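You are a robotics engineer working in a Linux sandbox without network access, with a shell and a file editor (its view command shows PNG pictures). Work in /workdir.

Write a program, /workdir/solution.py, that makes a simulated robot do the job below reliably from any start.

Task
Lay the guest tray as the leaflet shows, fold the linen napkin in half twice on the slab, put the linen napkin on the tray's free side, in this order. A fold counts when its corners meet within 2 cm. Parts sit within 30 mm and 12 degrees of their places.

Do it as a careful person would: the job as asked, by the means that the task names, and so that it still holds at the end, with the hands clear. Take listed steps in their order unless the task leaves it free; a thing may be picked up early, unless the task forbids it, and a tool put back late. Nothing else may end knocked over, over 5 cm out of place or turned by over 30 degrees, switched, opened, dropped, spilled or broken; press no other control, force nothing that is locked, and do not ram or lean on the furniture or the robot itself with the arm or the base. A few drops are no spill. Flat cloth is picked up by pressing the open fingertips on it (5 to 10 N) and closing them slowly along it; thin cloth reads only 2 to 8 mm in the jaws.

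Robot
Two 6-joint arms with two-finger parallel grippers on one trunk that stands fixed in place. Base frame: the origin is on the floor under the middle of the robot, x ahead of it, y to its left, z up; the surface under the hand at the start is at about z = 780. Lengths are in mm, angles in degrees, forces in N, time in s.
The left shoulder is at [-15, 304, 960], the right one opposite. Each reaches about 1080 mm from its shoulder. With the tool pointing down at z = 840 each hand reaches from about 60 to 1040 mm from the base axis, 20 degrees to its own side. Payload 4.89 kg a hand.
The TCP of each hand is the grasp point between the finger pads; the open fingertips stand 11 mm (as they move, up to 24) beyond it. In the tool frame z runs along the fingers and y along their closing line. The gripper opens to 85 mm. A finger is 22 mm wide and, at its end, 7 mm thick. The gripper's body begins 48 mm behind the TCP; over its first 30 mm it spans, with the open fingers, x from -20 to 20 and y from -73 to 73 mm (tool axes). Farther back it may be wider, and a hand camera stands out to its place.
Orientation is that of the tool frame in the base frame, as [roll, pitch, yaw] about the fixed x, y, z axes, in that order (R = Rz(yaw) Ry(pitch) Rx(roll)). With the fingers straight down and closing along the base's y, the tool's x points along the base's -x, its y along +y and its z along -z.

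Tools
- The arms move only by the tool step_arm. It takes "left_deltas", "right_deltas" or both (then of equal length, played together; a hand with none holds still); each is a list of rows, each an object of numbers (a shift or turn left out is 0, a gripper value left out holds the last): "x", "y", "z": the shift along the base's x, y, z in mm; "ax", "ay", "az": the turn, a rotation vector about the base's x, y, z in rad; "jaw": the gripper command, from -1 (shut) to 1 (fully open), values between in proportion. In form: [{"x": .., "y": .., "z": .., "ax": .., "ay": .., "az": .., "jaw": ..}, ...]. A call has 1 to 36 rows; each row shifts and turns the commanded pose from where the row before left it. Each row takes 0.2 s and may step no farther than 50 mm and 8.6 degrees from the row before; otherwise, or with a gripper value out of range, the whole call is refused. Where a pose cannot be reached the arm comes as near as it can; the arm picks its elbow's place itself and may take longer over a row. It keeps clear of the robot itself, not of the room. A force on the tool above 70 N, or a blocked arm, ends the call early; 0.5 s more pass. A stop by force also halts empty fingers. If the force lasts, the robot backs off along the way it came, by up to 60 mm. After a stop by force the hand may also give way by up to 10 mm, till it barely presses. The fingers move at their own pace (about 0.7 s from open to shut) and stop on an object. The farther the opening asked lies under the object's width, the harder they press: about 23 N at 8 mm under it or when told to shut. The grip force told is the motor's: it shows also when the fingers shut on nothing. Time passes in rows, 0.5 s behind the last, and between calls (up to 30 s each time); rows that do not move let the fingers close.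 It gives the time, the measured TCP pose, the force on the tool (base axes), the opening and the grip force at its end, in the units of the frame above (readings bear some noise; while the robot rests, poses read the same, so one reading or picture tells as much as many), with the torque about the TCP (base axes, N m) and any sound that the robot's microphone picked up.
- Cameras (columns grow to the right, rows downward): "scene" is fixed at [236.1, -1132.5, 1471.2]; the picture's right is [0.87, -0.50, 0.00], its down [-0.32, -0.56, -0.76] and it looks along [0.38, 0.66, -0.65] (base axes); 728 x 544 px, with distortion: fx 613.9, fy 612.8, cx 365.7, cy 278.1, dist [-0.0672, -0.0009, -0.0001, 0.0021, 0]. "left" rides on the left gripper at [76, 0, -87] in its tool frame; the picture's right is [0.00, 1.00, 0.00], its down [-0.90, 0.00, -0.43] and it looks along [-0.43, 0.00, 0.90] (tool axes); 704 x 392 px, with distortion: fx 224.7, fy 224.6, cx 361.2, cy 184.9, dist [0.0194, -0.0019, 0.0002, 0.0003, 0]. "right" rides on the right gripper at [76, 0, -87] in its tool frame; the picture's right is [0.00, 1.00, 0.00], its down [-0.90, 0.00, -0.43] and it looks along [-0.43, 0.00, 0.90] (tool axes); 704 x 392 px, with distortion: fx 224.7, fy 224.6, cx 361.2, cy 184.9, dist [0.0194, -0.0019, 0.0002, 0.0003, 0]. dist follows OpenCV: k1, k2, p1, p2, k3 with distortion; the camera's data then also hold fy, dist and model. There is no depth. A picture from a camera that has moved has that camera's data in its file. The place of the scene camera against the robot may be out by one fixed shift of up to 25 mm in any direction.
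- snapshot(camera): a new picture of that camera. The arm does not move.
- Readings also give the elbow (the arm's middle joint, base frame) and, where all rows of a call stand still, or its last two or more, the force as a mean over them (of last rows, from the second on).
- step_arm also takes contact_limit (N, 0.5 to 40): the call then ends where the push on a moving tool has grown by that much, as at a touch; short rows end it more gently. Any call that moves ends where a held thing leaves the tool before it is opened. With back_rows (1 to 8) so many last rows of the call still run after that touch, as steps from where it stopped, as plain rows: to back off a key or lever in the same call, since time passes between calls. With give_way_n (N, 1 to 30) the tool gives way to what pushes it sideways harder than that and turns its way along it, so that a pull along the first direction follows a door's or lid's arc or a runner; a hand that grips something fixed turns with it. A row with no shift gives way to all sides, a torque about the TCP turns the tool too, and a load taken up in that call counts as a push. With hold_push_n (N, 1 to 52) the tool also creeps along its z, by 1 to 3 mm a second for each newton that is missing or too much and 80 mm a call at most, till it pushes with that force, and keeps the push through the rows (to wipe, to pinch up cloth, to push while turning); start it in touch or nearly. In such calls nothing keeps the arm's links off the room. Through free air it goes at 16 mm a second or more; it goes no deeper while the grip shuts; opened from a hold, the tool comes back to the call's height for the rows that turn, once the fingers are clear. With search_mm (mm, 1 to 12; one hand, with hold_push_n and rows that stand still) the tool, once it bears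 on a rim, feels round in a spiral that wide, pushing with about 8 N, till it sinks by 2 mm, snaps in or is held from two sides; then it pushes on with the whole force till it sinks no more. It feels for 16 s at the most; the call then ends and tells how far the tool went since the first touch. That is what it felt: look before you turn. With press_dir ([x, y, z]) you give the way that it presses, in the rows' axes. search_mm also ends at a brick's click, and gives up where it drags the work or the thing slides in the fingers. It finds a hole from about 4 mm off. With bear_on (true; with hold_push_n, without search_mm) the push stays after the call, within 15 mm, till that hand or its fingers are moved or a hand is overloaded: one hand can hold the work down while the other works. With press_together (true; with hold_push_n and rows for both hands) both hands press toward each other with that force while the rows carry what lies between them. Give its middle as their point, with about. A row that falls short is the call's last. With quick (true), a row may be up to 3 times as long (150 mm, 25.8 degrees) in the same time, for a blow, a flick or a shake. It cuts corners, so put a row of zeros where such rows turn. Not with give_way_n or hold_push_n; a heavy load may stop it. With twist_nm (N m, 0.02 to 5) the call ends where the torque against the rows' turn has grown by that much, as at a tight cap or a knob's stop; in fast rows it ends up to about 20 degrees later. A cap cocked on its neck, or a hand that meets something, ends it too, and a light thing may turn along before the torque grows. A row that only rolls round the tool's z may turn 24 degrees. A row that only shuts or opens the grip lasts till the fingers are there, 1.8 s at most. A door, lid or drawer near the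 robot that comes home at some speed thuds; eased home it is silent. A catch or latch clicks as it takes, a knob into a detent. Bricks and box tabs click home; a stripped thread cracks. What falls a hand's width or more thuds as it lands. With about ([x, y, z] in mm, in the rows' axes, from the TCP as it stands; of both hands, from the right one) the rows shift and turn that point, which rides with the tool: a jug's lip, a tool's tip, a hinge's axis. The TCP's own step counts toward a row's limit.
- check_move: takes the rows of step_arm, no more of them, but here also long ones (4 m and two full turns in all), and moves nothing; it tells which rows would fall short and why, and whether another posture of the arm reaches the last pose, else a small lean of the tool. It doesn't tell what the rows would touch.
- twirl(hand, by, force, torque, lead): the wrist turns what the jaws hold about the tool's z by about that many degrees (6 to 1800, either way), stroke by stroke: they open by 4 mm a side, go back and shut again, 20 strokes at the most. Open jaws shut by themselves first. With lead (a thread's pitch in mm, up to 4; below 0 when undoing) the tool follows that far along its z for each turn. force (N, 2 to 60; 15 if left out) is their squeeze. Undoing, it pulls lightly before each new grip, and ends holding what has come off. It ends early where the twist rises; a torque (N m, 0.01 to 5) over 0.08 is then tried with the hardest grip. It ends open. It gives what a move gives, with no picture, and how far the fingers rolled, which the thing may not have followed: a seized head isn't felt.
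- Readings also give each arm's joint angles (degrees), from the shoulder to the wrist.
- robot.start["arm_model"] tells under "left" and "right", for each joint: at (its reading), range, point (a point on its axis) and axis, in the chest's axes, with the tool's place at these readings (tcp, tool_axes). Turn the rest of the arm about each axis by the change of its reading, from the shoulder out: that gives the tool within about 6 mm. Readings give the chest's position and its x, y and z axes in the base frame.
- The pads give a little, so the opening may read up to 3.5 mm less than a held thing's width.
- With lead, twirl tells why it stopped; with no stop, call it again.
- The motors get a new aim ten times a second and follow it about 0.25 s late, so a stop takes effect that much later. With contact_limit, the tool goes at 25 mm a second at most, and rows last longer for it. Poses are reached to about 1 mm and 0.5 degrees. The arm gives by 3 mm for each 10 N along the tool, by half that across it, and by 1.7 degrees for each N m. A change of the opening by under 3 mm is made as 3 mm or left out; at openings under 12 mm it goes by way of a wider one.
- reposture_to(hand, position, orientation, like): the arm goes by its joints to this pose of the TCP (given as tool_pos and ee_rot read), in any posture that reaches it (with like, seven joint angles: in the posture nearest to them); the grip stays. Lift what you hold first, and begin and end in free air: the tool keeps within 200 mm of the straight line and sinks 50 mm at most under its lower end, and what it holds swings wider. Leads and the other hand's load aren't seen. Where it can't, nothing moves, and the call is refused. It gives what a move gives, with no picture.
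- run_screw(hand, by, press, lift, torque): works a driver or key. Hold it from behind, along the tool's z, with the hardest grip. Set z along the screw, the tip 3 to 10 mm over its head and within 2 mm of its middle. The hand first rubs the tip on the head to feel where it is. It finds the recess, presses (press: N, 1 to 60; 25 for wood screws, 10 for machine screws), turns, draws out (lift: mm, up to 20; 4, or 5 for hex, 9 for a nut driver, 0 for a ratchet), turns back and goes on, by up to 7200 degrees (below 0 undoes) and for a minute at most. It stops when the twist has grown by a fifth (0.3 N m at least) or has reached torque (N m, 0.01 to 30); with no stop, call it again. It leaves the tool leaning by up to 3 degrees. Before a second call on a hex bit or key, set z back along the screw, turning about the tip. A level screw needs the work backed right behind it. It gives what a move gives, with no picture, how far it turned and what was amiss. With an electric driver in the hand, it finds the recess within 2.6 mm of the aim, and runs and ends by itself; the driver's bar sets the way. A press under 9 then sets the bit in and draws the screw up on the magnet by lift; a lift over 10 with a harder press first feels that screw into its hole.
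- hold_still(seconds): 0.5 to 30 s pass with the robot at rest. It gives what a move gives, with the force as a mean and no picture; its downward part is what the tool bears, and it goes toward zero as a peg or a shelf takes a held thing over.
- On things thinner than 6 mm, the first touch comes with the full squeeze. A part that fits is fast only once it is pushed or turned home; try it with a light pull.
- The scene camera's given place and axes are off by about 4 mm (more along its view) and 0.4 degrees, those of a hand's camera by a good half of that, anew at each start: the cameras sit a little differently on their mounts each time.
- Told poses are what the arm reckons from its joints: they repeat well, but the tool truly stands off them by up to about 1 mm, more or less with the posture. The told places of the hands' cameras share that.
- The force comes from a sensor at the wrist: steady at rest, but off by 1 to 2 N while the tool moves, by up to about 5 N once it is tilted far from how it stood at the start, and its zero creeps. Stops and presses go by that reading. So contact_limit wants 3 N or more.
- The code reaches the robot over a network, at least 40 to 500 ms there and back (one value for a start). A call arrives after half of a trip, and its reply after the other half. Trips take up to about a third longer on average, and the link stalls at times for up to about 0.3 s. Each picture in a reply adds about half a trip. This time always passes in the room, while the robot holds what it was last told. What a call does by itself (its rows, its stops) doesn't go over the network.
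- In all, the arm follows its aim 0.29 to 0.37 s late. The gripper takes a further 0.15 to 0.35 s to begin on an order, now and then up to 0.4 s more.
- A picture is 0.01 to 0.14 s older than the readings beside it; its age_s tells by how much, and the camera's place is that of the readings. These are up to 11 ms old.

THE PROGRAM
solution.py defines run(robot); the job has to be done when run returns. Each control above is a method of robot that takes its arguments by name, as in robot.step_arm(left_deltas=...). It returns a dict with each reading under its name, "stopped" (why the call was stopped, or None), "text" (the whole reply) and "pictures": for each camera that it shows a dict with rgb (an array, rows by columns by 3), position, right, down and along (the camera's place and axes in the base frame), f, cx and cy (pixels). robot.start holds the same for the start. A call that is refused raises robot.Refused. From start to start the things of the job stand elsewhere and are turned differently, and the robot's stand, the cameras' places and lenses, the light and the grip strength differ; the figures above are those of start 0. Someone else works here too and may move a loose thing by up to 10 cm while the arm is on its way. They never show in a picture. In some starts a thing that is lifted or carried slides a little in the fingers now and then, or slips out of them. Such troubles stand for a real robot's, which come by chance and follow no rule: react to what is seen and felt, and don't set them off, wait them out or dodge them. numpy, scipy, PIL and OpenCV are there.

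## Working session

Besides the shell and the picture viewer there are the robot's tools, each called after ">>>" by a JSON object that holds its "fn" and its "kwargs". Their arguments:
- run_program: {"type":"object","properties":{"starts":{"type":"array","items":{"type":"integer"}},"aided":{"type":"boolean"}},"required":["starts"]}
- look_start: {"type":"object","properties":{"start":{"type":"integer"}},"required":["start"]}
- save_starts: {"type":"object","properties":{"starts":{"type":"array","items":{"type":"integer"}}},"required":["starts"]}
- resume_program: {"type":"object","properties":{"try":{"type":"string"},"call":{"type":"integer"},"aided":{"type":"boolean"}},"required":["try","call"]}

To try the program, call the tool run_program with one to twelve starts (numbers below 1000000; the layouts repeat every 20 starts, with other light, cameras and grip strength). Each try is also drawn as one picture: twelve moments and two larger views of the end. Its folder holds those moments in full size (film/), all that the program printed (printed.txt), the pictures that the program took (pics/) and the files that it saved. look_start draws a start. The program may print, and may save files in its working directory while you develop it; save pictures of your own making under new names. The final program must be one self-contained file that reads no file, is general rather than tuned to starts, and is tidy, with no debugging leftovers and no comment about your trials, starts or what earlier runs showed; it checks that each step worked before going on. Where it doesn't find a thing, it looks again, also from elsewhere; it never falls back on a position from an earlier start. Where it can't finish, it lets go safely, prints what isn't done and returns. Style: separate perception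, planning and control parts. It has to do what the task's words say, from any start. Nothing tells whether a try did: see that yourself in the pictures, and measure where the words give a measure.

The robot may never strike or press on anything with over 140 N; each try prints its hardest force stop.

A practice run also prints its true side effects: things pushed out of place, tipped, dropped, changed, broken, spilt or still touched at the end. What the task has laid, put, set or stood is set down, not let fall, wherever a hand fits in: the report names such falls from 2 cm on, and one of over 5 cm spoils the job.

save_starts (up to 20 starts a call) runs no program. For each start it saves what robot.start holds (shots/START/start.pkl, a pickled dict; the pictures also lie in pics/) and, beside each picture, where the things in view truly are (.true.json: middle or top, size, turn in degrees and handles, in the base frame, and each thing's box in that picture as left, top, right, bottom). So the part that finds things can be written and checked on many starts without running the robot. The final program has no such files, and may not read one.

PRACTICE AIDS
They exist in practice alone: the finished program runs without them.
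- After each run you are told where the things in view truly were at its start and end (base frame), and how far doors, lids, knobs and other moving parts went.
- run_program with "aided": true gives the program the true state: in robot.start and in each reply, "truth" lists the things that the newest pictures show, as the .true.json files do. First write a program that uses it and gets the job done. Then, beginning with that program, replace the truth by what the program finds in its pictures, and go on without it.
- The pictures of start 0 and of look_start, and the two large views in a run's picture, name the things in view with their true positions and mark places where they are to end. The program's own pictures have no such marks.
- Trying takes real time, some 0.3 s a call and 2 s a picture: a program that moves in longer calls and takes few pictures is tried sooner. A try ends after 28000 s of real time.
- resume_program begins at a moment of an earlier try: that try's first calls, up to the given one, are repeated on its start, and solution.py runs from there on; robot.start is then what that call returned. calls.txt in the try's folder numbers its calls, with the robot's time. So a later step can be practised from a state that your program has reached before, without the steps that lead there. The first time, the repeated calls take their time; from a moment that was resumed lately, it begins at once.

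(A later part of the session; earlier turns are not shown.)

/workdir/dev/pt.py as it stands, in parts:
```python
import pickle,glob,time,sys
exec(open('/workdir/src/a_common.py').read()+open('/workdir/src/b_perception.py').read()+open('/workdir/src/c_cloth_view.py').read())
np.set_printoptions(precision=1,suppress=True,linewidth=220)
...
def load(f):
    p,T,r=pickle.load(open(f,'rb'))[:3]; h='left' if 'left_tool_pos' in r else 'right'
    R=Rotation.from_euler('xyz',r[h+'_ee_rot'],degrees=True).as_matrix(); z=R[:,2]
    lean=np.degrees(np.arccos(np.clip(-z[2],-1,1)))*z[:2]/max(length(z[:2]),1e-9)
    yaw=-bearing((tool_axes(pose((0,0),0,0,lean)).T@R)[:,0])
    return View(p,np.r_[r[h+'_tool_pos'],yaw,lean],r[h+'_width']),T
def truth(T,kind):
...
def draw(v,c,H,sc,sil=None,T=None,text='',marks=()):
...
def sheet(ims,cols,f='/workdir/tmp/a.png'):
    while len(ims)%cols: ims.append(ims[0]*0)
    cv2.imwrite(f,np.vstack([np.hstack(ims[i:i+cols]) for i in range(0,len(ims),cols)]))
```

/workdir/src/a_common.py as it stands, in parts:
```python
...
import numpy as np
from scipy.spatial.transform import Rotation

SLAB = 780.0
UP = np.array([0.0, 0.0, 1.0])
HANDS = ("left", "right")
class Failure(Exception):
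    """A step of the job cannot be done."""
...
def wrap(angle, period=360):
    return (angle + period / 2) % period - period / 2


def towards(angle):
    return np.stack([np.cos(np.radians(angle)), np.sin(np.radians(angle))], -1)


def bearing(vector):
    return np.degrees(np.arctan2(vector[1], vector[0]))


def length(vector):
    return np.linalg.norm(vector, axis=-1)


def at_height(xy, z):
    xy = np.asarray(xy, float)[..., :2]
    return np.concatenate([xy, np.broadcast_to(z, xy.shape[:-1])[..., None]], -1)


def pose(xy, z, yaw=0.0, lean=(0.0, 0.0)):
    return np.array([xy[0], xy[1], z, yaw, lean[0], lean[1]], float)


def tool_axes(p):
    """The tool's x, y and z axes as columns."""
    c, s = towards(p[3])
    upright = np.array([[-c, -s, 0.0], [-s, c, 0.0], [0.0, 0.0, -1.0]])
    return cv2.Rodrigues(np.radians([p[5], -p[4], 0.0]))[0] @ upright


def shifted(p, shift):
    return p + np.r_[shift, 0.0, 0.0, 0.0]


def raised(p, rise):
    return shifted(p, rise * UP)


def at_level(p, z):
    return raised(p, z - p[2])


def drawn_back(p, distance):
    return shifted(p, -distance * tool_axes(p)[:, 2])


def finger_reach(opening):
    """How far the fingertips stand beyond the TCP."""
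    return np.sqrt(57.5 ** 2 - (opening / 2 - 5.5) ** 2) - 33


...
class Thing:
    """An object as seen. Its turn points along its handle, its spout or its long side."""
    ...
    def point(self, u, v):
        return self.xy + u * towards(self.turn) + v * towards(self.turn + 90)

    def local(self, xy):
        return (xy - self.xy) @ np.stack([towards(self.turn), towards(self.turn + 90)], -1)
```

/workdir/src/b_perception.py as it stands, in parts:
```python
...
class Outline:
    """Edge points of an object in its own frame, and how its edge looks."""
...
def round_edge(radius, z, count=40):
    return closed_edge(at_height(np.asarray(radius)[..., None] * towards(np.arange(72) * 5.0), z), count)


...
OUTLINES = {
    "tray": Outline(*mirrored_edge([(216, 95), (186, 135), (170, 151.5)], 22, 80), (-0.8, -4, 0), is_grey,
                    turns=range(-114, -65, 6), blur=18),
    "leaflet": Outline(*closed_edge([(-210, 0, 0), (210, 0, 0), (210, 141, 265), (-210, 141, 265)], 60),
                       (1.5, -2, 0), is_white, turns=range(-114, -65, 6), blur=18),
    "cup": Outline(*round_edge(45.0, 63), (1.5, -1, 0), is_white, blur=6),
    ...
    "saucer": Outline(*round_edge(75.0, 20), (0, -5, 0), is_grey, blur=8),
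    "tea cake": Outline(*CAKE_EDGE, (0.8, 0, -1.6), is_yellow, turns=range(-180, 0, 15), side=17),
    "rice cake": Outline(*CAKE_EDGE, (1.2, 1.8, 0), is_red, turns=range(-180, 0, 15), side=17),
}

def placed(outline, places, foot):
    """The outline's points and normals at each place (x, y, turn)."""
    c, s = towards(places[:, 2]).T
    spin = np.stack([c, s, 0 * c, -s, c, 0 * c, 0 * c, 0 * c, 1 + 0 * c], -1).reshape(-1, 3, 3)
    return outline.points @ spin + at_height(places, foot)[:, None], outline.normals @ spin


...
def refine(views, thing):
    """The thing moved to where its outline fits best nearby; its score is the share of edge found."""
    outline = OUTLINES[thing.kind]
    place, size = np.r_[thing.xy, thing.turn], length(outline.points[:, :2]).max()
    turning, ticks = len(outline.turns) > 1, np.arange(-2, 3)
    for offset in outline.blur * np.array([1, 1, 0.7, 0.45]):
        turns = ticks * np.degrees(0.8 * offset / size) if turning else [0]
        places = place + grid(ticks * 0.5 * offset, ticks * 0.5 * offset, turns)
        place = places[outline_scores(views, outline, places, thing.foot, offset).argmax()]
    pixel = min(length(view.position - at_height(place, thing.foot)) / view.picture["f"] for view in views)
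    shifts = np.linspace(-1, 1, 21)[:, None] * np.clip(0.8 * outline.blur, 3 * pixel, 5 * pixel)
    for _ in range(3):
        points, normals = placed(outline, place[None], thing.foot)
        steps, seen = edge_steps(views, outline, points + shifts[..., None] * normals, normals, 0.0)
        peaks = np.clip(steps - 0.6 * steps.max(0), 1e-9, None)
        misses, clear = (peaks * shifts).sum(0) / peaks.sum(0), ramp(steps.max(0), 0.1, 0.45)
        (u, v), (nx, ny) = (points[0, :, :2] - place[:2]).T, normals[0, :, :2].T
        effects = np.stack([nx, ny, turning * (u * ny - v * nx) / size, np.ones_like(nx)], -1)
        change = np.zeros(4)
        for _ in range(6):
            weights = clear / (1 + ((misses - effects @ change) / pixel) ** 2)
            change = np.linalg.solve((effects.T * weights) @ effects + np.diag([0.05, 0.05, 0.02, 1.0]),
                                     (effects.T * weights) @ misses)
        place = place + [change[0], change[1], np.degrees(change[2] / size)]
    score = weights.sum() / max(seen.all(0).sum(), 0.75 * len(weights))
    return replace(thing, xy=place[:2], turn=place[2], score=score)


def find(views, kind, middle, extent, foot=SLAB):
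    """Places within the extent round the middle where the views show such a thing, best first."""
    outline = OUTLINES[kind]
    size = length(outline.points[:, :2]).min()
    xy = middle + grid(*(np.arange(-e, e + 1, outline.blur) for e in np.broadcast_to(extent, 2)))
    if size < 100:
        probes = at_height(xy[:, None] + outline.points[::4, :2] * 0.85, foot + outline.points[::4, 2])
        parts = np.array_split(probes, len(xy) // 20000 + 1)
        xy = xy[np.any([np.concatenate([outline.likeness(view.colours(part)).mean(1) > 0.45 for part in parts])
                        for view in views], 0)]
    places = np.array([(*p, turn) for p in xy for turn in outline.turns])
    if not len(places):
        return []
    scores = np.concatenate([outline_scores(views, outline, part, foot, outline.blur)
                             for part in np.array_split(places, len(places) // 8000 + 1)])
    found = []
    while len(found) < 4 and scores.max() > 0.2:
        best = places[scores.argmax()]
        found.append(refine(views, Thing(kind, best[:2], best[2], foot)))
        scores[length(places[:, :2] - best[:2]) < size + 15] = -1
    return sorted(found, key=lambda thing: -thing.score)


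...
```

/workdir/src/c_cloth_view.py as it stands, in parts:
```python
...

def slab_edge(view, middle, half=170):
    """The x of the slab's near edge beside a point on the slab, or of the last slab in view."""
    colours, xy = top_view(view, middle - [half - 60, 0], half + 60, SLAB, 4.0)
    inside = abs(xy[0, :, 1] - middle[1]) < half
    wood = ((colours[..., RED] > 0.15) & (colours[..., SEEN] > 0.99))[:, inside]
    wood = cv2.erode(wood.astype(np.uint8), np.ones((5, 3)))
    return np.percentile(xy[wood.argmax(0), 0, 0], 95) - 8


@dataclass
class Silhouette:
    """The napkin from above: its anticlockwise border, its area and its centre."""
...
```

```bash
cd /workdir
cat > tmp/t3.py <<'E'
exec(open('dev/pt.py').read())
ims=[]
for d in sorted(glob.glob('runs/040*')):
    v,T=load(glob.glob(d+'/p012*')[0]); tr=truth(T,'tray')[0]; tr.turn=wrap(tr.turn+90,180)-90
    lf=truth(load(glob.glob(d+'/p005*')[0])[1],'leaflet')[0]
    print(d[-2:],tr.xy,round(tr.turn),'leaflet left end',lf.point(-210,0),tr.local(lf.point(-210,0)),round(lf.turn),[(t['name'],tr.local(np.array(t['centre'][:2])).round().tolist()) for t in T if 'centre' in t and tr.local(np.array(t['centre'][:2]))[0]<-450])
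    ims.append(draw(v,tr.point(-450,60),380,2.0,None,None,d[-2:],[tr.point(u,-152) for u in range(-800,-200,50)]))
sheet(ims,4)
E
python tmp/t3.py
```

```text
20 [ 595. -400.] -89 leaflet left end [905.5 -86.1] [-308.4  315.9] -96 []
21 [ 400. -260.] -90 leaflet left end [699.1 -89.2] [-170.8  299.1] -85 []
22 [ 437. -347.] -90 leaflet left end [796.7 -50.4] [-296.6  359.7] -95 []
23 [ 500. -210.] -90 leaflet left end [777.7  46.5] [-256.5  277.7] -88 []
24 [ 600. -310.] -90 leaflet left end [877.4 -52.8] [-257.2  277.4] -92 []
25 [ 555. -353.] -91 leaflet left end [ 840.7 -143.2] [-214.8  282. ] -79 []
26 [ 465. -247.] -86 leaflet left end [759.1 -35.2] [-190.8  308.1] -85 []
27 [ 550. -260.] -90 leaflet left end [837.  49.] [-309.  287.] -90 []
28 [ 603. -409.] -90 leaflet left end [954.8 -99.6] [-309.4  351.8] -102 []
29 [ 536. -309.] -91 leaflet left end [819.7 -27.4] [-286.6  278.7] -91 []
30 [ 551. -388.] -91 leaflet left end [ 886.5 -160.1] [-233.7  331.4] -96 []
37 [ 517. -289.] -90 leaflet left end [839.1 -29.3] [-259.7  322.1] -87 []
```

View /workdir/tmp/a.png

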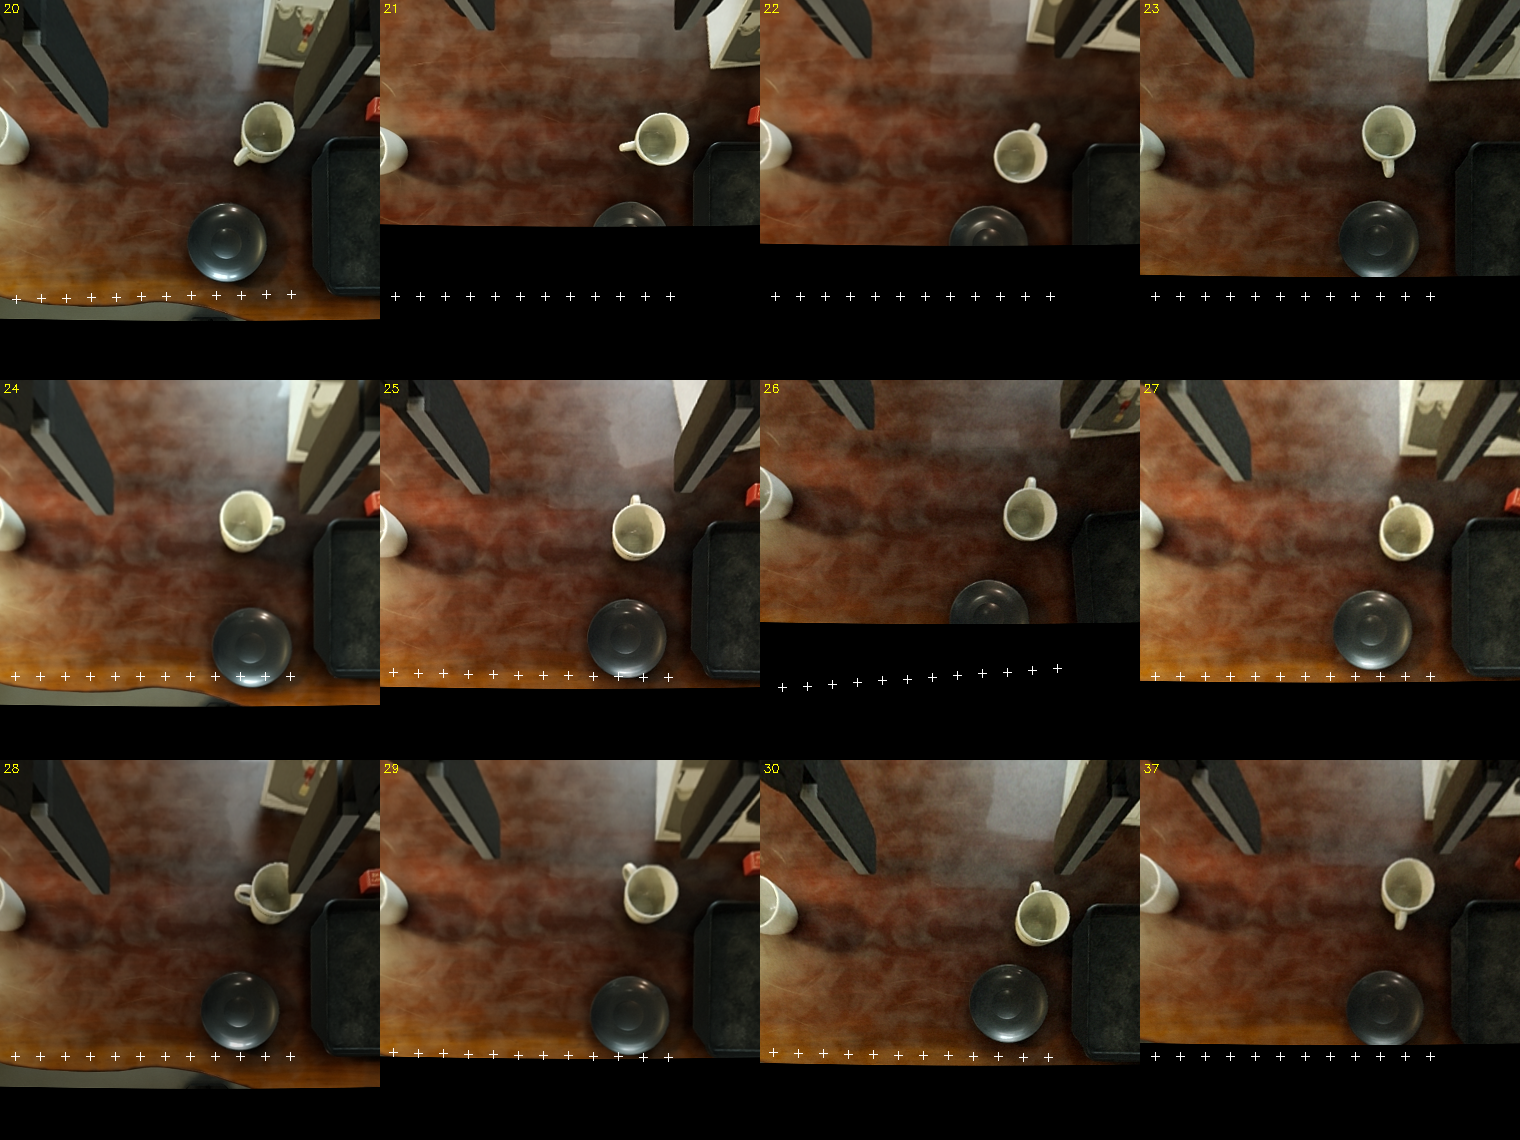

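```bash
cd /workdir && python - <<'E'
import re
s=open('src/c_cloth_view.py').read()
i=s.index('def slab_edge'); j=s.index('@dataclass\nclass Silhouette')
open('src/c_cloth_view.py','w').write(s[:i]+s[j:])
s=open('src/b_perception.py').read()
s=s.replace('''    "tea cake": Outline(''','''    "laid saucer": Outline(*round_edge(75.0, 20), (3, 0, 0), is_grey, blur=8),
    "tea cake": Outline(''')
s=s.replace('''def placed(outline, places, foot):''','''def outline_of(kind, foot):
    return OUTLINES["laid saucer" if kind == "saucer" and foot > SLAB else kind]


def placed(outline, places, foot):''')
s=s.replace('outline = OUTLINES[thing.kind]','outline = outline_of(thing.kind, thing.foot)').replace('outline = OUTLINES[kind]','outline = outline_of(kind, foot)')
open('src/b_perception.py','w').write(s)
s=open('src/a_common.py').read()
s=s.replace('from scipy.spatial.transform','from scipy.sparse.csgraph import shortest_path\nfrom scipy.spatial.transform')
open('src/a_common.py','w').write(s)
E
cat > src/d_planning.py <<'E'
# ---------------------------------------------------------------- planning: arms and room

SIDES = {"left": 1, "right": -1}
CAMERA = np.array([76.0, 0.0, -87.0])
TRAVEL_LEVEL = SLAB + 120
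GRIPPER_BALLS = np.array([
    (0, 0, 8, 17), (0, 22, -22, 22), (0, -22, -22, 22), (0, 45, -50, 22), (0, -45, -50, 22),
    (0, 48, -80, 24), (0, -48, -80, 24), (0, 0, -75, 30), (0, 0, -115, 40), (50, 0, -100, 22),
    (80, 0, -97, 28), (-38, 0, -100, 24), (0, 0, -160, 44), (0, 0, -200, 44), (0, 0, -245, 50)], float)
# Upright cylinders round a thing: offset along its turn, radius, height.
POSTS = {"cup": [(0, 46, 63), (60, 13, 56)], "creamer": [(0, 28, 66), (20, 12, 66)], "saucer": [(0, 76, 20)],
         "tea cake": [(-4, 24, 22), (4, 24, 22)], "rice cake": [(-4, 24, 22), (4, 24, 22)], "napkin": [(0, 120, 50)]}


def other(hand):
    return HANDS[hand == "left"]


def shoulder(hand):
    return np.array([60.0, 420.0 * SIDES[hand], 960.0])


def wrist_and_heading(hand, p):
    wrist = drawn_back(p, 242)[:3]
    out = (wrist - shoulder(hand))[:2]
    return wrist, bearing(out) + SIDES[hand] * np.degrees(np.arcsin(134 / max(length(out), 134)))


def unwound(hand, p):
    """The same pose, its yaw counted within the range of the last joint."""
    heading = wrist_and_heading(hand, p)[1]
    return np.r_[p[:3], heading + wrap(p[3] - heading), p[4:]]


def arm_shape(hand, p):
    """Balls (x, y, z, radius) that cover the arm, and the slack to the limits of its reach."""
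    axes, base = tool_axes(p), shoulder(hand)
    wrist, heading = wrist_and_heading(hand, p)
    ahead, across = at_height(towards([heading, heading + 90]), 0.0)
    offset = np.cross(axes[:, 2], across)
    knee = wrist - 100 * offset / length(offset)
    far, high = (knee - base) @ ahead, knee[2] - base[2]
    span = np.hypot(far, high)
    rise = np.arctan2(high, far) + np.arccos(np.clip((425 ** 2 + span ** 2 - 392 ** 2) / (850 * span), -1, 1))
    elbow, out = base + 425 * (np.cos(rise) * ahead + np.sin(rise) * UP), SIDES[hand] * across
    links = [(base - 138 * out, elbow - 138 * out, 58, 10), (elbow - 7 * out, knee + 127 * out, 48, 10),
             (knee + 127 * out, knee, 46, 4), (knee, wrist, 46, 4)]
    balls = [np.linspace(np.r_[start, radius], np.r_[end, radius], count) for start, end, radius, count in links]
    balls.append(np.c_[p[:3] + GRIPPER_BALLS[:, :3] @ axes.T, GRIPPER_BALLS[:, 3]])
    return np.vstack(balls), min(805 - span, span - 215, 3 * (170 - abs(heading - p[3])))


def slack(hand, p):
    return arm_shape(hand, p)[1]


def gripper_points(p, opening):
    tip, half = finger_reach(opening), opening / 2
    quarter = [(11, half, tip), (11, half + 7, tip), (11, half + 13, tip - 20), (15, half + 22, tip - 32),
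               (19, half + 30, tip - 42), (19, 71, -70), (19, 71, -92), (19, 0, -48)]
    points = [(sx * x, sy * y, z) for x, y, z in quarter for sx in (-1, 1) for sy in (-1, 1)]
    return p[:3] + np.array(points + list(product((-55, 60, 100), (-21, 21), (-80, -118)))) @ tool_axes(p).T


def clearance(points, things):
    """How far each point keeps from the things."""
    room = np.full(points.shape[:-1], 300.0)
    for thing in things:
        u, v = np.moveaxis(thing.local(points[..., :2]), -1, 0)
        z = points[..., 2] - thing.foot
        if thing.kind == "leaflet":
            solids = [(abs(u) - 212, z - 267, 0.47 * z - 0.88 * v, v - 300)]
        elif thing.kind == "tray":
            solids = [(abs(u) - 216, abs(v) - 152, z - 23, np.minimum(170 - abs(u), 132 - abs(v)))]
        else:
            solids = [(np.hypot(u - offset, v) - radius, z - top) for offset, radius, top in POSTS[thing.kind]]
        room = np.min([room] + [np.max(solid, 0) for solid in solids], 0)
    return room


def room_at(poses, things, opening):
    """The least of the hands' clearance, the arms' slack and the gap between the arms."""
    rooms, shapes = [], []
    for hand, p in poses.items():
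        balls, spare = arm_shape(hand, p)
        links = np.vstack([balls[:-len(GRIPPER_BALLS)], balls[-3:]])
        rooms += [spare, clearance(gripper_points(p, opening), things).min(),
                  (np.minimum(clearance(links[:, :3], things), links[:, 2] - SLAB) - links[:, 3]).min()]
        shapes.append(balls)
    if len(shapes) == 2:
        a, b = shapes
        rooms.append((length(a[:, None, :3] - b[:, :3]) - a[:, 3:] - b[:, 3]).min())
    return min(rooms)


def in_steps(paths, step, turn):
    """Paths of equally many poses, cut into rows that are short enough for all hands."""
    paths = np.array(paths)
    legs = np.diff(paths, axis=1)
    counts = np.maximum(length(legs[..., :3]) / step, length(legs[..., 3:]) / turn).max(0)
    rows = [np.linspace(paths[:, i], paths[:, i + 1], max(2, 1 + int(np.ceil(count))))[1:]
            for i, count in enumerate(counts)]
    return np.concatenate([paths[None, :, 0]] + rows).swapaxes(0, 1)


def room_along(paths, things, opening):
    """The least room on the way, after its first pose."""
    rows = in_steps(list(paths.values()), 60, 25).swapaxes(0, 1)[1:]
    return min(room_at(dict(zip(paths, row)), things, opening) for row in rows)


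def transit(starts, goals, things, opening):
    """Ways for both empty hands: up, across and down, with a bend where the straight way is barred."""
    best, best_room = None, -np.inf
    for back, up, aside in ((0, 0, 0), (80, 0, 0), (-80, 60, 0), (0, 60, 120), (160, 60, 0), (80, 160, 0)):
        paths = {}
        for hand in HANDS:
            if hand not in goals:
                paths[hand] = [starts[hand]] * 5
                continue
            first, last = (at_level(p, max(p[2], TRAVEL_LEVEL)) for p in (starts[hand], goals[hand]))
            middle = shifted((first + last) / 2, (-back, aside * SIDES[hand], up))
            paths[hand] = [starts[hand], first, middle, last, goals[hand]]
        room = room_along({hand: path[1:4] for hand, path in paths.items()}, things, opening)
        if room > best_room:
            best, best_room = {hand: paths[hand][1:] for hand in goals}, room
        if room > 4:
            break
    return best, best_room


def within_reach(hand, pose_for, xy):
    """The first of ever more leaning poses that the arm reaches."""
    out = towards(bearing(xy - shoulder(hand)[:2]))
    poses = [pose_for(lean * out) for lean in (0, 8, -8, 16, -16, 24, 32, 40, 48)]
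    return max(poses, key=lambda p: min(slack(hand, p), 12))


def viewpoint(hand, xy, distance, ahead=0.13, yaw=0.0):
    """A pose from which the hand's camera shows a point on the slab clear of the fingers."""
    def pose_for(lean):
        p = pose(xy, SLAB, yaw, lean)
        return shifted(p, -tool_axes(p) @ (CAMERA + distance * np.array([-ahead, 0, 1])))
    return within_reach(hand, pose_for, xy)


def resting_pose(hand):
    return pose((420, 540 * SIDES[hand]), SLAB + 330)


# ---------------------------------------------------------------- planning: the parts

TRAY_FLOOR = SLAB + 3
# The leaflet's steps: the part, its place on the tray (to the right, to the back) and its turn.
LEAFLET = [("cup", (-97, 85), 180), ("cup", (31, 85), 180), ("creamer", (126, 89), -90),
           ("saucer", (88, -53), 0), ("tea cake", (88, -53), 0), ("rice cake", (88, -53), 0)]
FREE_SIDE = (-85, -48)
# How far a part that stands on another has its foot above that one's.
BEARS = {"saucer": 6, "tea cake": 22}


@dataclass
class Grip:
    """How a part is held: poses in its own frame with their costs, and the jaws' openings."""
    holds: list
    wide: float
    loose: float
    thickness: tuple
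    radius: float
    slide: float = 0.0


def saucer_hold(side, flip):
    rim = pose(75 * towards(side), 19, side + flip, -50 * towards(side))
    return shifted(drawn_back(rim, 11), -5 * at_height(np.cos(np.radians(50)) * towards(side), -np.sin(np.radians(50))))


CAKE_GRIP = Grip([(pose((0, 0), 28, yaw), 0 if yaw % 180 else 12) for yaw in (90, -90, 0, 180)], 58, 52, (28, 46), 38)
GRIPS = {
    "cup": Grip([(pose(42 * towards(side), 65, side + flip, roll * towards(side + 90) - 7 * towards(side)),
                  abs(roll) / 4 + 5 * (abs(side) < 90))
                 for side in (180, 150, -150, 120, -120, 90, -90, 60, -60) for flip in (90, -90) for roll in (0, 22, -22)],
                28, 20, (3, 13), 72),
    "creamer": Grip([(pose((0, 0), 48, yaw + flip), abs(yaw) / 20) for yaw in range(-50, 51, 10) for flip in (0, 180)],
                    72, 64, (44, 60), 40),
    "saucer": Grip([(saucer_hold(side, flip), 0) for side in range(0, 360, 30) for flip in (90, -90)],
                   22, 22, (2.5, 13), 76, slide=22),
    "tea cake": CAKE_GRIP,
    "rice cake": CAKE_GRIP,
}


def held_pose(hand, thing, hold):
    lean = thing.point(*hold[4:]) - thing.xy
    return unwound(hand, pose(thing.point(*hold[:2]), thing.foot + hold[2], thing.turn + hold[3], lean))


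def route(start, goal, level, radius, things):
    """The corners of a short way for a round thing whose foot passes at that level, and its room."""
    things = [thing for thing in things if clearance(at_height(thing.xy, level - 6), [thing]) < 0 or thing.kind == "leaflet"]
    nodes = np.vstack([start, goal] + [thing.xy + (POSTS[thing.kind][0][1] + radius + margin) * towards(np.arange(0, 360, 45))
                                       for thing in things if thing.kind in POSTS for margin in (25, 65)])
    marks = np.linspace(nodes[:, None] + 0 * nodes, nodes + 0 * nodes[:, None], 24)
    lowered = [thing if thing.kind == "leaflet" else replace(thing, foot=thing.foot + 300) for thing in things]
    room = clearance(at_height(marks, level), lowered) - radius
    cost = (length(nodes[:, None] - nodes) + 20) * (1 + (np.clip(22 - room, 0, None) / 5) ** 2).mean(0)
    after = shortest_path(cost, indices=1, return_predecessors=True)[1]
    way = [0]
    while way[-1] != 1:
        way.append(after[way[-1]])
    return nodes[way], room[1:-1, way[:-1], way[1:]].min()


def plan_carry(thing, goal, things):
    """The hand, and its poses from the grasp over a low way to the release."""
    grip, options = GRIPS[thing.kind], []
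    spins = (0, 30, -30, 60, -60) if thing.kind == "saucer" else (0,)
    for hand, (hold, cost) in product(HANDS, grip.holds):
        first = held_pose(hand, thing, hold)
        first_room = room_at({hand: first}, things, grip.wide)
        for spin in spins if first_room > 0 else ():
            end = replace(goal, turn=goal.turn if len(spins) == 1 else thing.turn + spin)
            last = held_pose(hand, end, hold)
            rooms = np.minimum([first_room, room_at({hand: last}, things, grip.loose)], 16)
            merit = rooms.min() + rooms.mean() - cost - (abs(last[3] - first[3]) + abs(first[3]) + abs(last[3])) / 40
            if rooms.min() > 0:
                options.append((merit, hand, hold, end, first, last))
    options.sort(key=lambda option: -option[0])
    for level in (max(SLAB + 40, goal.foot + 17, thing.foot + 17), SLAB + 85):
        corners, room = route(thing.xy, goal.xy, level, grip.radius, things)
        shares = np.r_[0, np.cumsum(length(np.diff(corners, axis=0)) + 1)]
        for _, hand, hold, end, first, last in options[:8] if room > 0 else ():
            way = []
            for xy, share in zip(*in_steps([np.c_[corners, shares, np.zeros((len(shares), 3))]], 60, 1)[0, :, :3].T[None][0:0], ):
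                pass
E
```

```text
(no output)
```

```bash
cd /workdir && python - <<'E'
s=open('src/d_planning.py').read()
s=s[:s.index('def route(')]
s+='''def route(start, goal, level, radius, things):
    """The corners of a short way for a round thing whose foot passes at that level, and its room."""
    tall = [t for t in things if t.kind in POSTS and clearance(at_height(t.xy, level - 6), [t]) < 0]
    nodes = np.vstack([start, goal] + [t.xy + (POSTS[t.kind][0][1] + radius + margin) * towards(np.arange(0, 360, 45))
                                       for t in tall for margin in (25, 65)])
    marks = np.linspace(*np.broadcast_arrays(nodes[:, None], nodes), 24)
    room = clearance(at_height(marks, level), tall + [t for t in things if t.kind == "leaflet"]) - radius
    cost = (length(nodes[:, None] - nodes) + 20) * (1 + (np.clip(22 - room, 0, None) / 5) ** 2).mean(0)
    after, way = shortest_path(cost, indices=1, return_predecessors=True)[1], [0]
    while way[-1] != 1:
        way.append(after[way[-1]])
    return nodes[way], room[:, way[:-1], way[1:]].min() - min(room[0, 0, 0], room[0, 1, 1], 0)


def ways_to_hold(thing, goal, things):
    """Hands and holds that have room both at the thing and at its goal, best first."""
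    grip, options = GRIPS[thing.kind], []
    turns = thing.turn + np.array([0, 30, -30, 60, -60]) if thing.kind == "saucer" else [goal.turn]
    for hand, (hold, cost) in product(HANDS, grip.holds):
        first = held_pose(hand, thing, hold)
        first_room = min(room_at({hand: first}, things, grip.wide), slack(hand, raised(first, 60)))
        for turn in turns if first_room > 0 else ():
            last = held_pose(hand, replace(goal, turn=turn), hold)
            rooms = np.minimum([first_room, room_at({hand: last}, things, grip.loose)], 16)
            twist = abs(last[3] - first[3]) + abs(first[3]) + abs(last[3])
            if rooms.min() > 0:
                options.append((rooms.min() + rooms.mean() - cost - twist / 40, hand, hold, first, last))
    return [option[1:] for option in sorted(options, key=lambda option: -option[0])]


def plan_carry(thing, goal, things):
    """The hand, and its poses from the grasp, by a low way round the others, to the release."""
    grip = GRIPS[thing.kind]
    things = [t for t in things if t.kind not in BEARS or min(length(t.xy - thing.xy), length(t.xy - goal.xy)) > 45]
    options = ways_to_hold(thing, goal, things)
    for level in (max(SLAB + 40, goal.foot + 17, thing.foot + 17), SLAB + 85):
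        corners, room = route(thing.xy, goal.xy, level, grip.radius, things)
        marks = np.r_[0, np.cumsum(length(np.diff(corners, axis=0)) + 1)]
        for hand, hold, first, last in options[:8] if room >= 0 else ():
            turn = last[3] - first[3]
            shares = np.linspace(0, 1, 2 + int(max(marks[-1] / 28, abs(turn) / 6.5)))
            xy = np.stack([np.interp(shares * marks[-1], marks, axis) for axis in corners.T], -1)
            way = [held_pose(hand, Thing(thing.kind, p, thing.turn + share * turn, level), hold)
                   for p, share in zip(xy, shares)]
            if room_along({hand: [first] + way}, things, grip.loose) > 0:
                return hand, [first] + way + [last]
    raise Failure(f"no room to take the {thing.kind} to its place")


'''
open('src/d_planning.py','w').write(s)
E
cat > tmp/t4.py <<'E'
exec(open('dev/pt.py').read()+open('src/d_planning.py').read())
import json
for st in range(20):
    T={}
    for f in glob.glob(f'shots/{st}/pics/*.true.json'):
        j=json.load(open(f)); j=j if isinstance(j,list) else j.get('things',j)
        for t in j:
            if 'centre' in t: T[t['name'],round(t['centre'][1]/10)]=t
    T=list(T.values())
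    try:
        tray=truth(T,'tray')[0]; leaf=truth(T,'leaflet')
        parts=sorted(truth(T,'cup'),key=lambda t:-t.xy[1])+[truth(T,k)[0] for k in('creamer','saucer','tea cake','rice cake')]
        assert len(parts)==6
    except Exception as e: print(st,'incomplete',e); continue
    nap=[Thing('napkin',np.array(t['centre'][:2])) for t in T if t['name']=='linen napkin']
    for p in parts: p.foot=SLAB
    out=[]; t0=time.time()
    for i,(k,uv,turn) in enumerate(LEAFLET):
        goal=Thing(k,tray.point(*uv),tray.turn+turn,TRAY_FLOOR+{'tea cake':6,'rice cake':28}.get(k,0))
        th=[tray]+leaf+nap+parts[:i]+parts[i+1:]
        try:
            h,w=plan_carry(parts[i],goal,th)
            out.append(f'{h[0]}{w[0][3]:.0f}>{w[-1][3]:.0f} l{length(w[0][4:]):.0f} z{w[1][2]-w[0][2]:.0f} n{len(w)}')
        except Failure as e: out.append('FAIL')
        parts[i]=goal
    print(st,round(time.time()-t0,1),' | '.join(out))
E
python tmp/t4.py
```

```text
0 0.8 r11>-29 l7 z40 n11 | r-77>1 l7 z40 n18 | r-48>-49 l0 z40 n9 | l-5>-5 l50 z40 n20 | r-13>1 l0 z40 n22 | r-6>1 l0 z48 n25
1 0.9 l10>0 l7 z40 n11 | r-10>0 l7 z40 n15 | r-42>-50 l0 z40 n9 | l-10>-10 l50 z40 n19 | FAIL | l-9>-0 l0 z85 n14
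2 0.9 l-119>-0 l7 z40 n22 | r-124>-0 l7 z40 n23 | r-69>-50 l0 z40 n10 | l-4>-4 l50 z40 n21 | r-4>0 l0 z40 n21 | r-8>0 l0 z48 n25
3 0.9 l95>-0 l7 z40 n18 | r-80>30 l7 z40 n20 | r-32>-50 l0 z40 n9 | l-2>-2 l50 z40 n20 | r-14>-0 l0 z40 n20 | r-22>-0 l0 z48 n24
4 0.9 l-60>120 l7 z40 n31 | r82>-90 l7 z40 n30 | r-47>-50 l0 z40 n9 | l-14>-14 l50 z40 n19 | r-7>0 l0 z40 n19 | r11>0 l0 z48 n25
5 1.0 r-28>59 l7 z40 n17 | r125>-31 l7 z40 n28 | r-57>-51 l0 z40 n9 | l6>6 l50 z40 n19 | r-3>-1 l0 z40 n20 | r-5>-1 l0 z48 n24
6 0.9 l-65>34 l7 z40 n19 | r3>4 l7 z40 n18 | r-66>-46 l0 z40 n8 | l-20>10 l50 z40 n21 | r7>4 l0 z40 n20 | r-1>4 l0 z48 n24
7 0.9 l-74>-0 l7 z40 n15 | r32>-90 l7 z40 n22 | r30>50 l0 z40 n9 | l-14>-14 l50 z40 n20 | r3>-0 l0 z40 n22 | r-14>-0 l0 z48 n26
8 0.9 r-8>-0 l7 z40 n11 | r-41>60 l7 z40 n19 | r-51>-50 l0 z40 n8 | l-2>-2 l50 z40 n19 | r25>0 l0 z40 n22 | r7>0 l0 z48 n25
9 0.8 r-24>29 l7 z40 n12 | r98>-1 l7 z40 n19 | r-50>-51 l0 z40 n8 | l-7>-7 l50 z40 n19 | r-2>-1 l0 z40 n20 | r6>-1 l0 z48 n26
10 0.9 r-52>29 l7 z40 n16 | r107>-1 l7 z40 n20 | r-51>-51 l0 z40 n9 | l1>1 l50 z40 n19 | r14>-1 l0 z40 n22 | r4>-1 l0 z48 n25
11 0.9 l-16>3 l7 z40 n11 | r24>-57 l7 z40 n27 | r-47>-47 l0 z40 n9 | l-7>-7 l50 z40 n21 | r-25>3 l0 z40 n18 | r18>3 l0 z48 n22
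12 0.9 l-94>2 l7 z40 n18 | r91>-28 l7 z40 n22 | r-40>-48 l0 z40 n9 | r8>8 l50 z40 n19 | r19>2 l0 z40 n21 | r-13>2 l0 z48 n24
13 0.9 r129>-1 l7 z40 n23 | r-30>29 l7 z40 n15 | r-57>-51 l0 z40 n10 | l-9>-9 l50 z40 n18 | FAIL | r5>-1 l0 z48 n25
14 0.9 r-1>-5 l7 z40 n12 | r69>-35 l7 z40 n19 | r-53>-55 l0 z40 n10 | l-18>-18 l50 z40 n18 | r16>-5 l0 z40 n22 | r-15>-5 l0 z48 n25
15 0.9 l-50>90 l7 z40 n25 | r103>0 l7 z40 n19 | r-63>-50 l0 z40 n8 | l-5>-5 l50 z40 n20 | r12>0 l0 z40 n20 | r25>0 l0 z48 n25
16 0.9 l-60>119 l7 z40 n31 | r109>-1 l7 z40 n20 | r-45>-51 l0 z40 n9 | l-9>-9 l50 z40 n19 | r1>-1 l0 z40 n22 | r-19>-1 l0 z48 n24
17 0.9 l-68>30 l7 z40 n21 | r-79>-0 l7 z40 n26 | r118>-50 l0 z40 n29 | r-116>-176 l50 z40 n14 | r-85>90 l0 z40 n30 | r146>0 l0 z48 n26
18 0.9 r-2>-0 l7 z40 n11 | r-56>30 l7 z40 n17 | r-58>-50 l0 z40 n9 | l4>4 l50 z40 n21 | r-9>0 l0 z40 n20 | r3>0 l0 z48 n23
19 0.9 r-23>58 l7 z40 n16 | r-37>28 l7 z40 n19 | r-50>-52 l0 z40 n8 | l9>9 l50 z40 n19 | r23>-2 l0 z40 n18 | r6>-2 l0 z48 n24
```

```bash
cd /workdir && cat > dev/k1.py <<'E'
def run(robot):
    for h in HANDS:
        p0=np.r_[robot.start[h+'_tool_pos'],0,0,0]
        for z in (812,880,1080):
            out=[]
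            for b in (-20,0,20,45,70):
                d=towards(-SIDES[h]*b); R=np.arange(440,150,-10)
                pts=[p0[:3]]+[np.r_[shoulder(h)[:2]+d*r,z] for r in R]
                t=robot.check_move(**{h+'_deltas':[dict(zip('xyz',map(float,q))) for q in np.diff(pts,axis=0)]})['text']
                import re
                m=re.search(r'[Rr]ows? (\d+)',t)
                if z==812 and b==0: print(t[:600])
                if m:
                    r=R[int(m.group(1))-1]; out.append((b,int(r),round(slack(h,pose(shoulder(h)[:2]+d*r,z))+215),re.search(r'would meet[^;.,]*|joint \d',t).group(0)[-12:] if re.search(r'would meet|joint \d',t) else ''))
                else: out.append((b,None))
            print(h,z,out)
E
cat src/a_common.py src/d_planning.py dev/k1.py > solution.py
```

```text
(no output)
```

>>> {"fn": "run_program", "kwargs": {"starts": [1], "aided": true}}

```text
start 1: the program ran to its end; ended at 12 s after 30 calls; force stops 0; side effects: none; picture: runs/041_start1/film.png
truly, at the start (base frame, mm): guest tray middle [400.0, -260.0, 792.0], turned -90.0 degrees; teacup middle [610.0, -557.0, 811.0], turned 80.0 degrees; teacup middle [548.0, 42.0, 811.0], turned 100.0 degrees; creamer middle [621.0, -401.0, 813.0], turned -82.0 degrees; tea saucer middle [361.0, 76.0, 791.0], turned -130.0 degrees; wrapped tea cake middle [595.0, -328.0, 791.0], turned -93.0 degrees; wrapped rice cake middle [603.0, -183.0, 791.0], turned -99.0 degrees; linen napkin middle [341.0, -626.0, 797.0], its own corners [[355.0, -608.0, 781.0], [284.0, -697.0, 781.0], [418.0, -725.0, 781.0], [394.0, -507.0, 781.0]], 34% lying open; slab top [720.0, -150.0, 780.0], turned -90.0 degrees; tray's free side top [352.0, -175.0, 782.0], turned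 -90.0 degrees; tower post middle [480.0, -890.0, 894.0], turned -90.0 degrees; tower post middle [480.0, -945.0, 894.0], turned -90.0 degrees; filter stone middle [370.0, -920.0, 799.0], turned -90.0 degrees
truly, at the end (base frame, mm): guest tray middle [400.0, -260.0, 792.0], turned -90.0 degrees; teacup middle [610.0, -557.0, 811.0], turned 80.0 degrees; teacup middle [548.0, 42.0, 811.0], turned 100.0 degrees; creamer middle [621.0, -401.0, 813.0], turned -82.0 degrees; tea saucer middle [361.0, 76.0, 791.0], turned -130.0 degrees; wrapped tea cake middle [595.0, -328.0, 791.0], turned -93.0 degrees; wrapped rice cake middle [603.0, -183.0, 791.0], turned -99.0 degrees; linen napkin middle [341.0, -626.0, 797.0], its own corners [[355.0, -608.0, 781.0], [284.0, -697.0, 781.0], [418.0, -725.0, 781.0], [394.0, -507.0, 781.0]], 34% lying open; slab top [720.0, -150.0, 780.0], turned -90.0 degrees; tray's free side top [352.0, -175.0, 782.0], turned -90.0 degrees; tower post middle [480.0, -890.0, 894.0], turned -90.0 degrees; tower post middle [480.0, -945.0, 894.0], turned -90.0 degrees; filter stone middle [370.0, -920.0, 799.0], turned -90.0 degrees
left hand would fall short: row 20, 21, 22, 23, 24, 25, 26, 27, 28, 29 (row 20: the arm would meet the robot's body; short by 8.0 mm and 0.0 degrees; no clear posture reaches the last pose from here; it does with the tool turned by [-21.0, 21.0, 0.0] degrees about the base axes)
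left 812 [(-20, 250, 145, "robot's body"), (0, 250, 145, "robot's body"), (20, 250, 145, "robot's body"), (45, 250, 145, "robot's body"), (70, 250, 145, "robot's body")]
left 880 [(-20, 200, 169, "robot's body"), (0, 190, 166, "robot's body"), (20, 210, 173, "robot's body"), (45, 220, 178, "robot's body"), (70, 200, 169, "robot's body")]
left 1080 [(-20, 180, 363, "robot's body"), (0, None), (20, None), (45, None), (70, None)]
right hand would fall short: row 20, 21, 22, 23, 24, 25, 26, 27, 28, 29 (row 20: the arm would meet the robot's body; short by 9.0 mm and 0.0 degrees; no clear posture reaches the last pose from here; it does with the tool turned by [-21.0, 21.0, 0.0] degrees about the base axes)
right 812 [(-20, 250, 145, "robot's body"), (0, 250, 145, "robot's body"), (20, 250, 145, "robot's body"), (45, 250, 145, "robot's body"), (70, 320, 213, "robot's body")]
right 880 [(-20, 200, 169, "robot's body"), (0, 190, 166, "robot's body"), (20, 220, 178, "robot's body"), (45, 220, 178, "robot's body"), (70, 200, 169, "robot's body")]
right 1080 [(-20, 180, 363, "robot's body"), (0, None), (20, None), (45, None), (70, None)]
```

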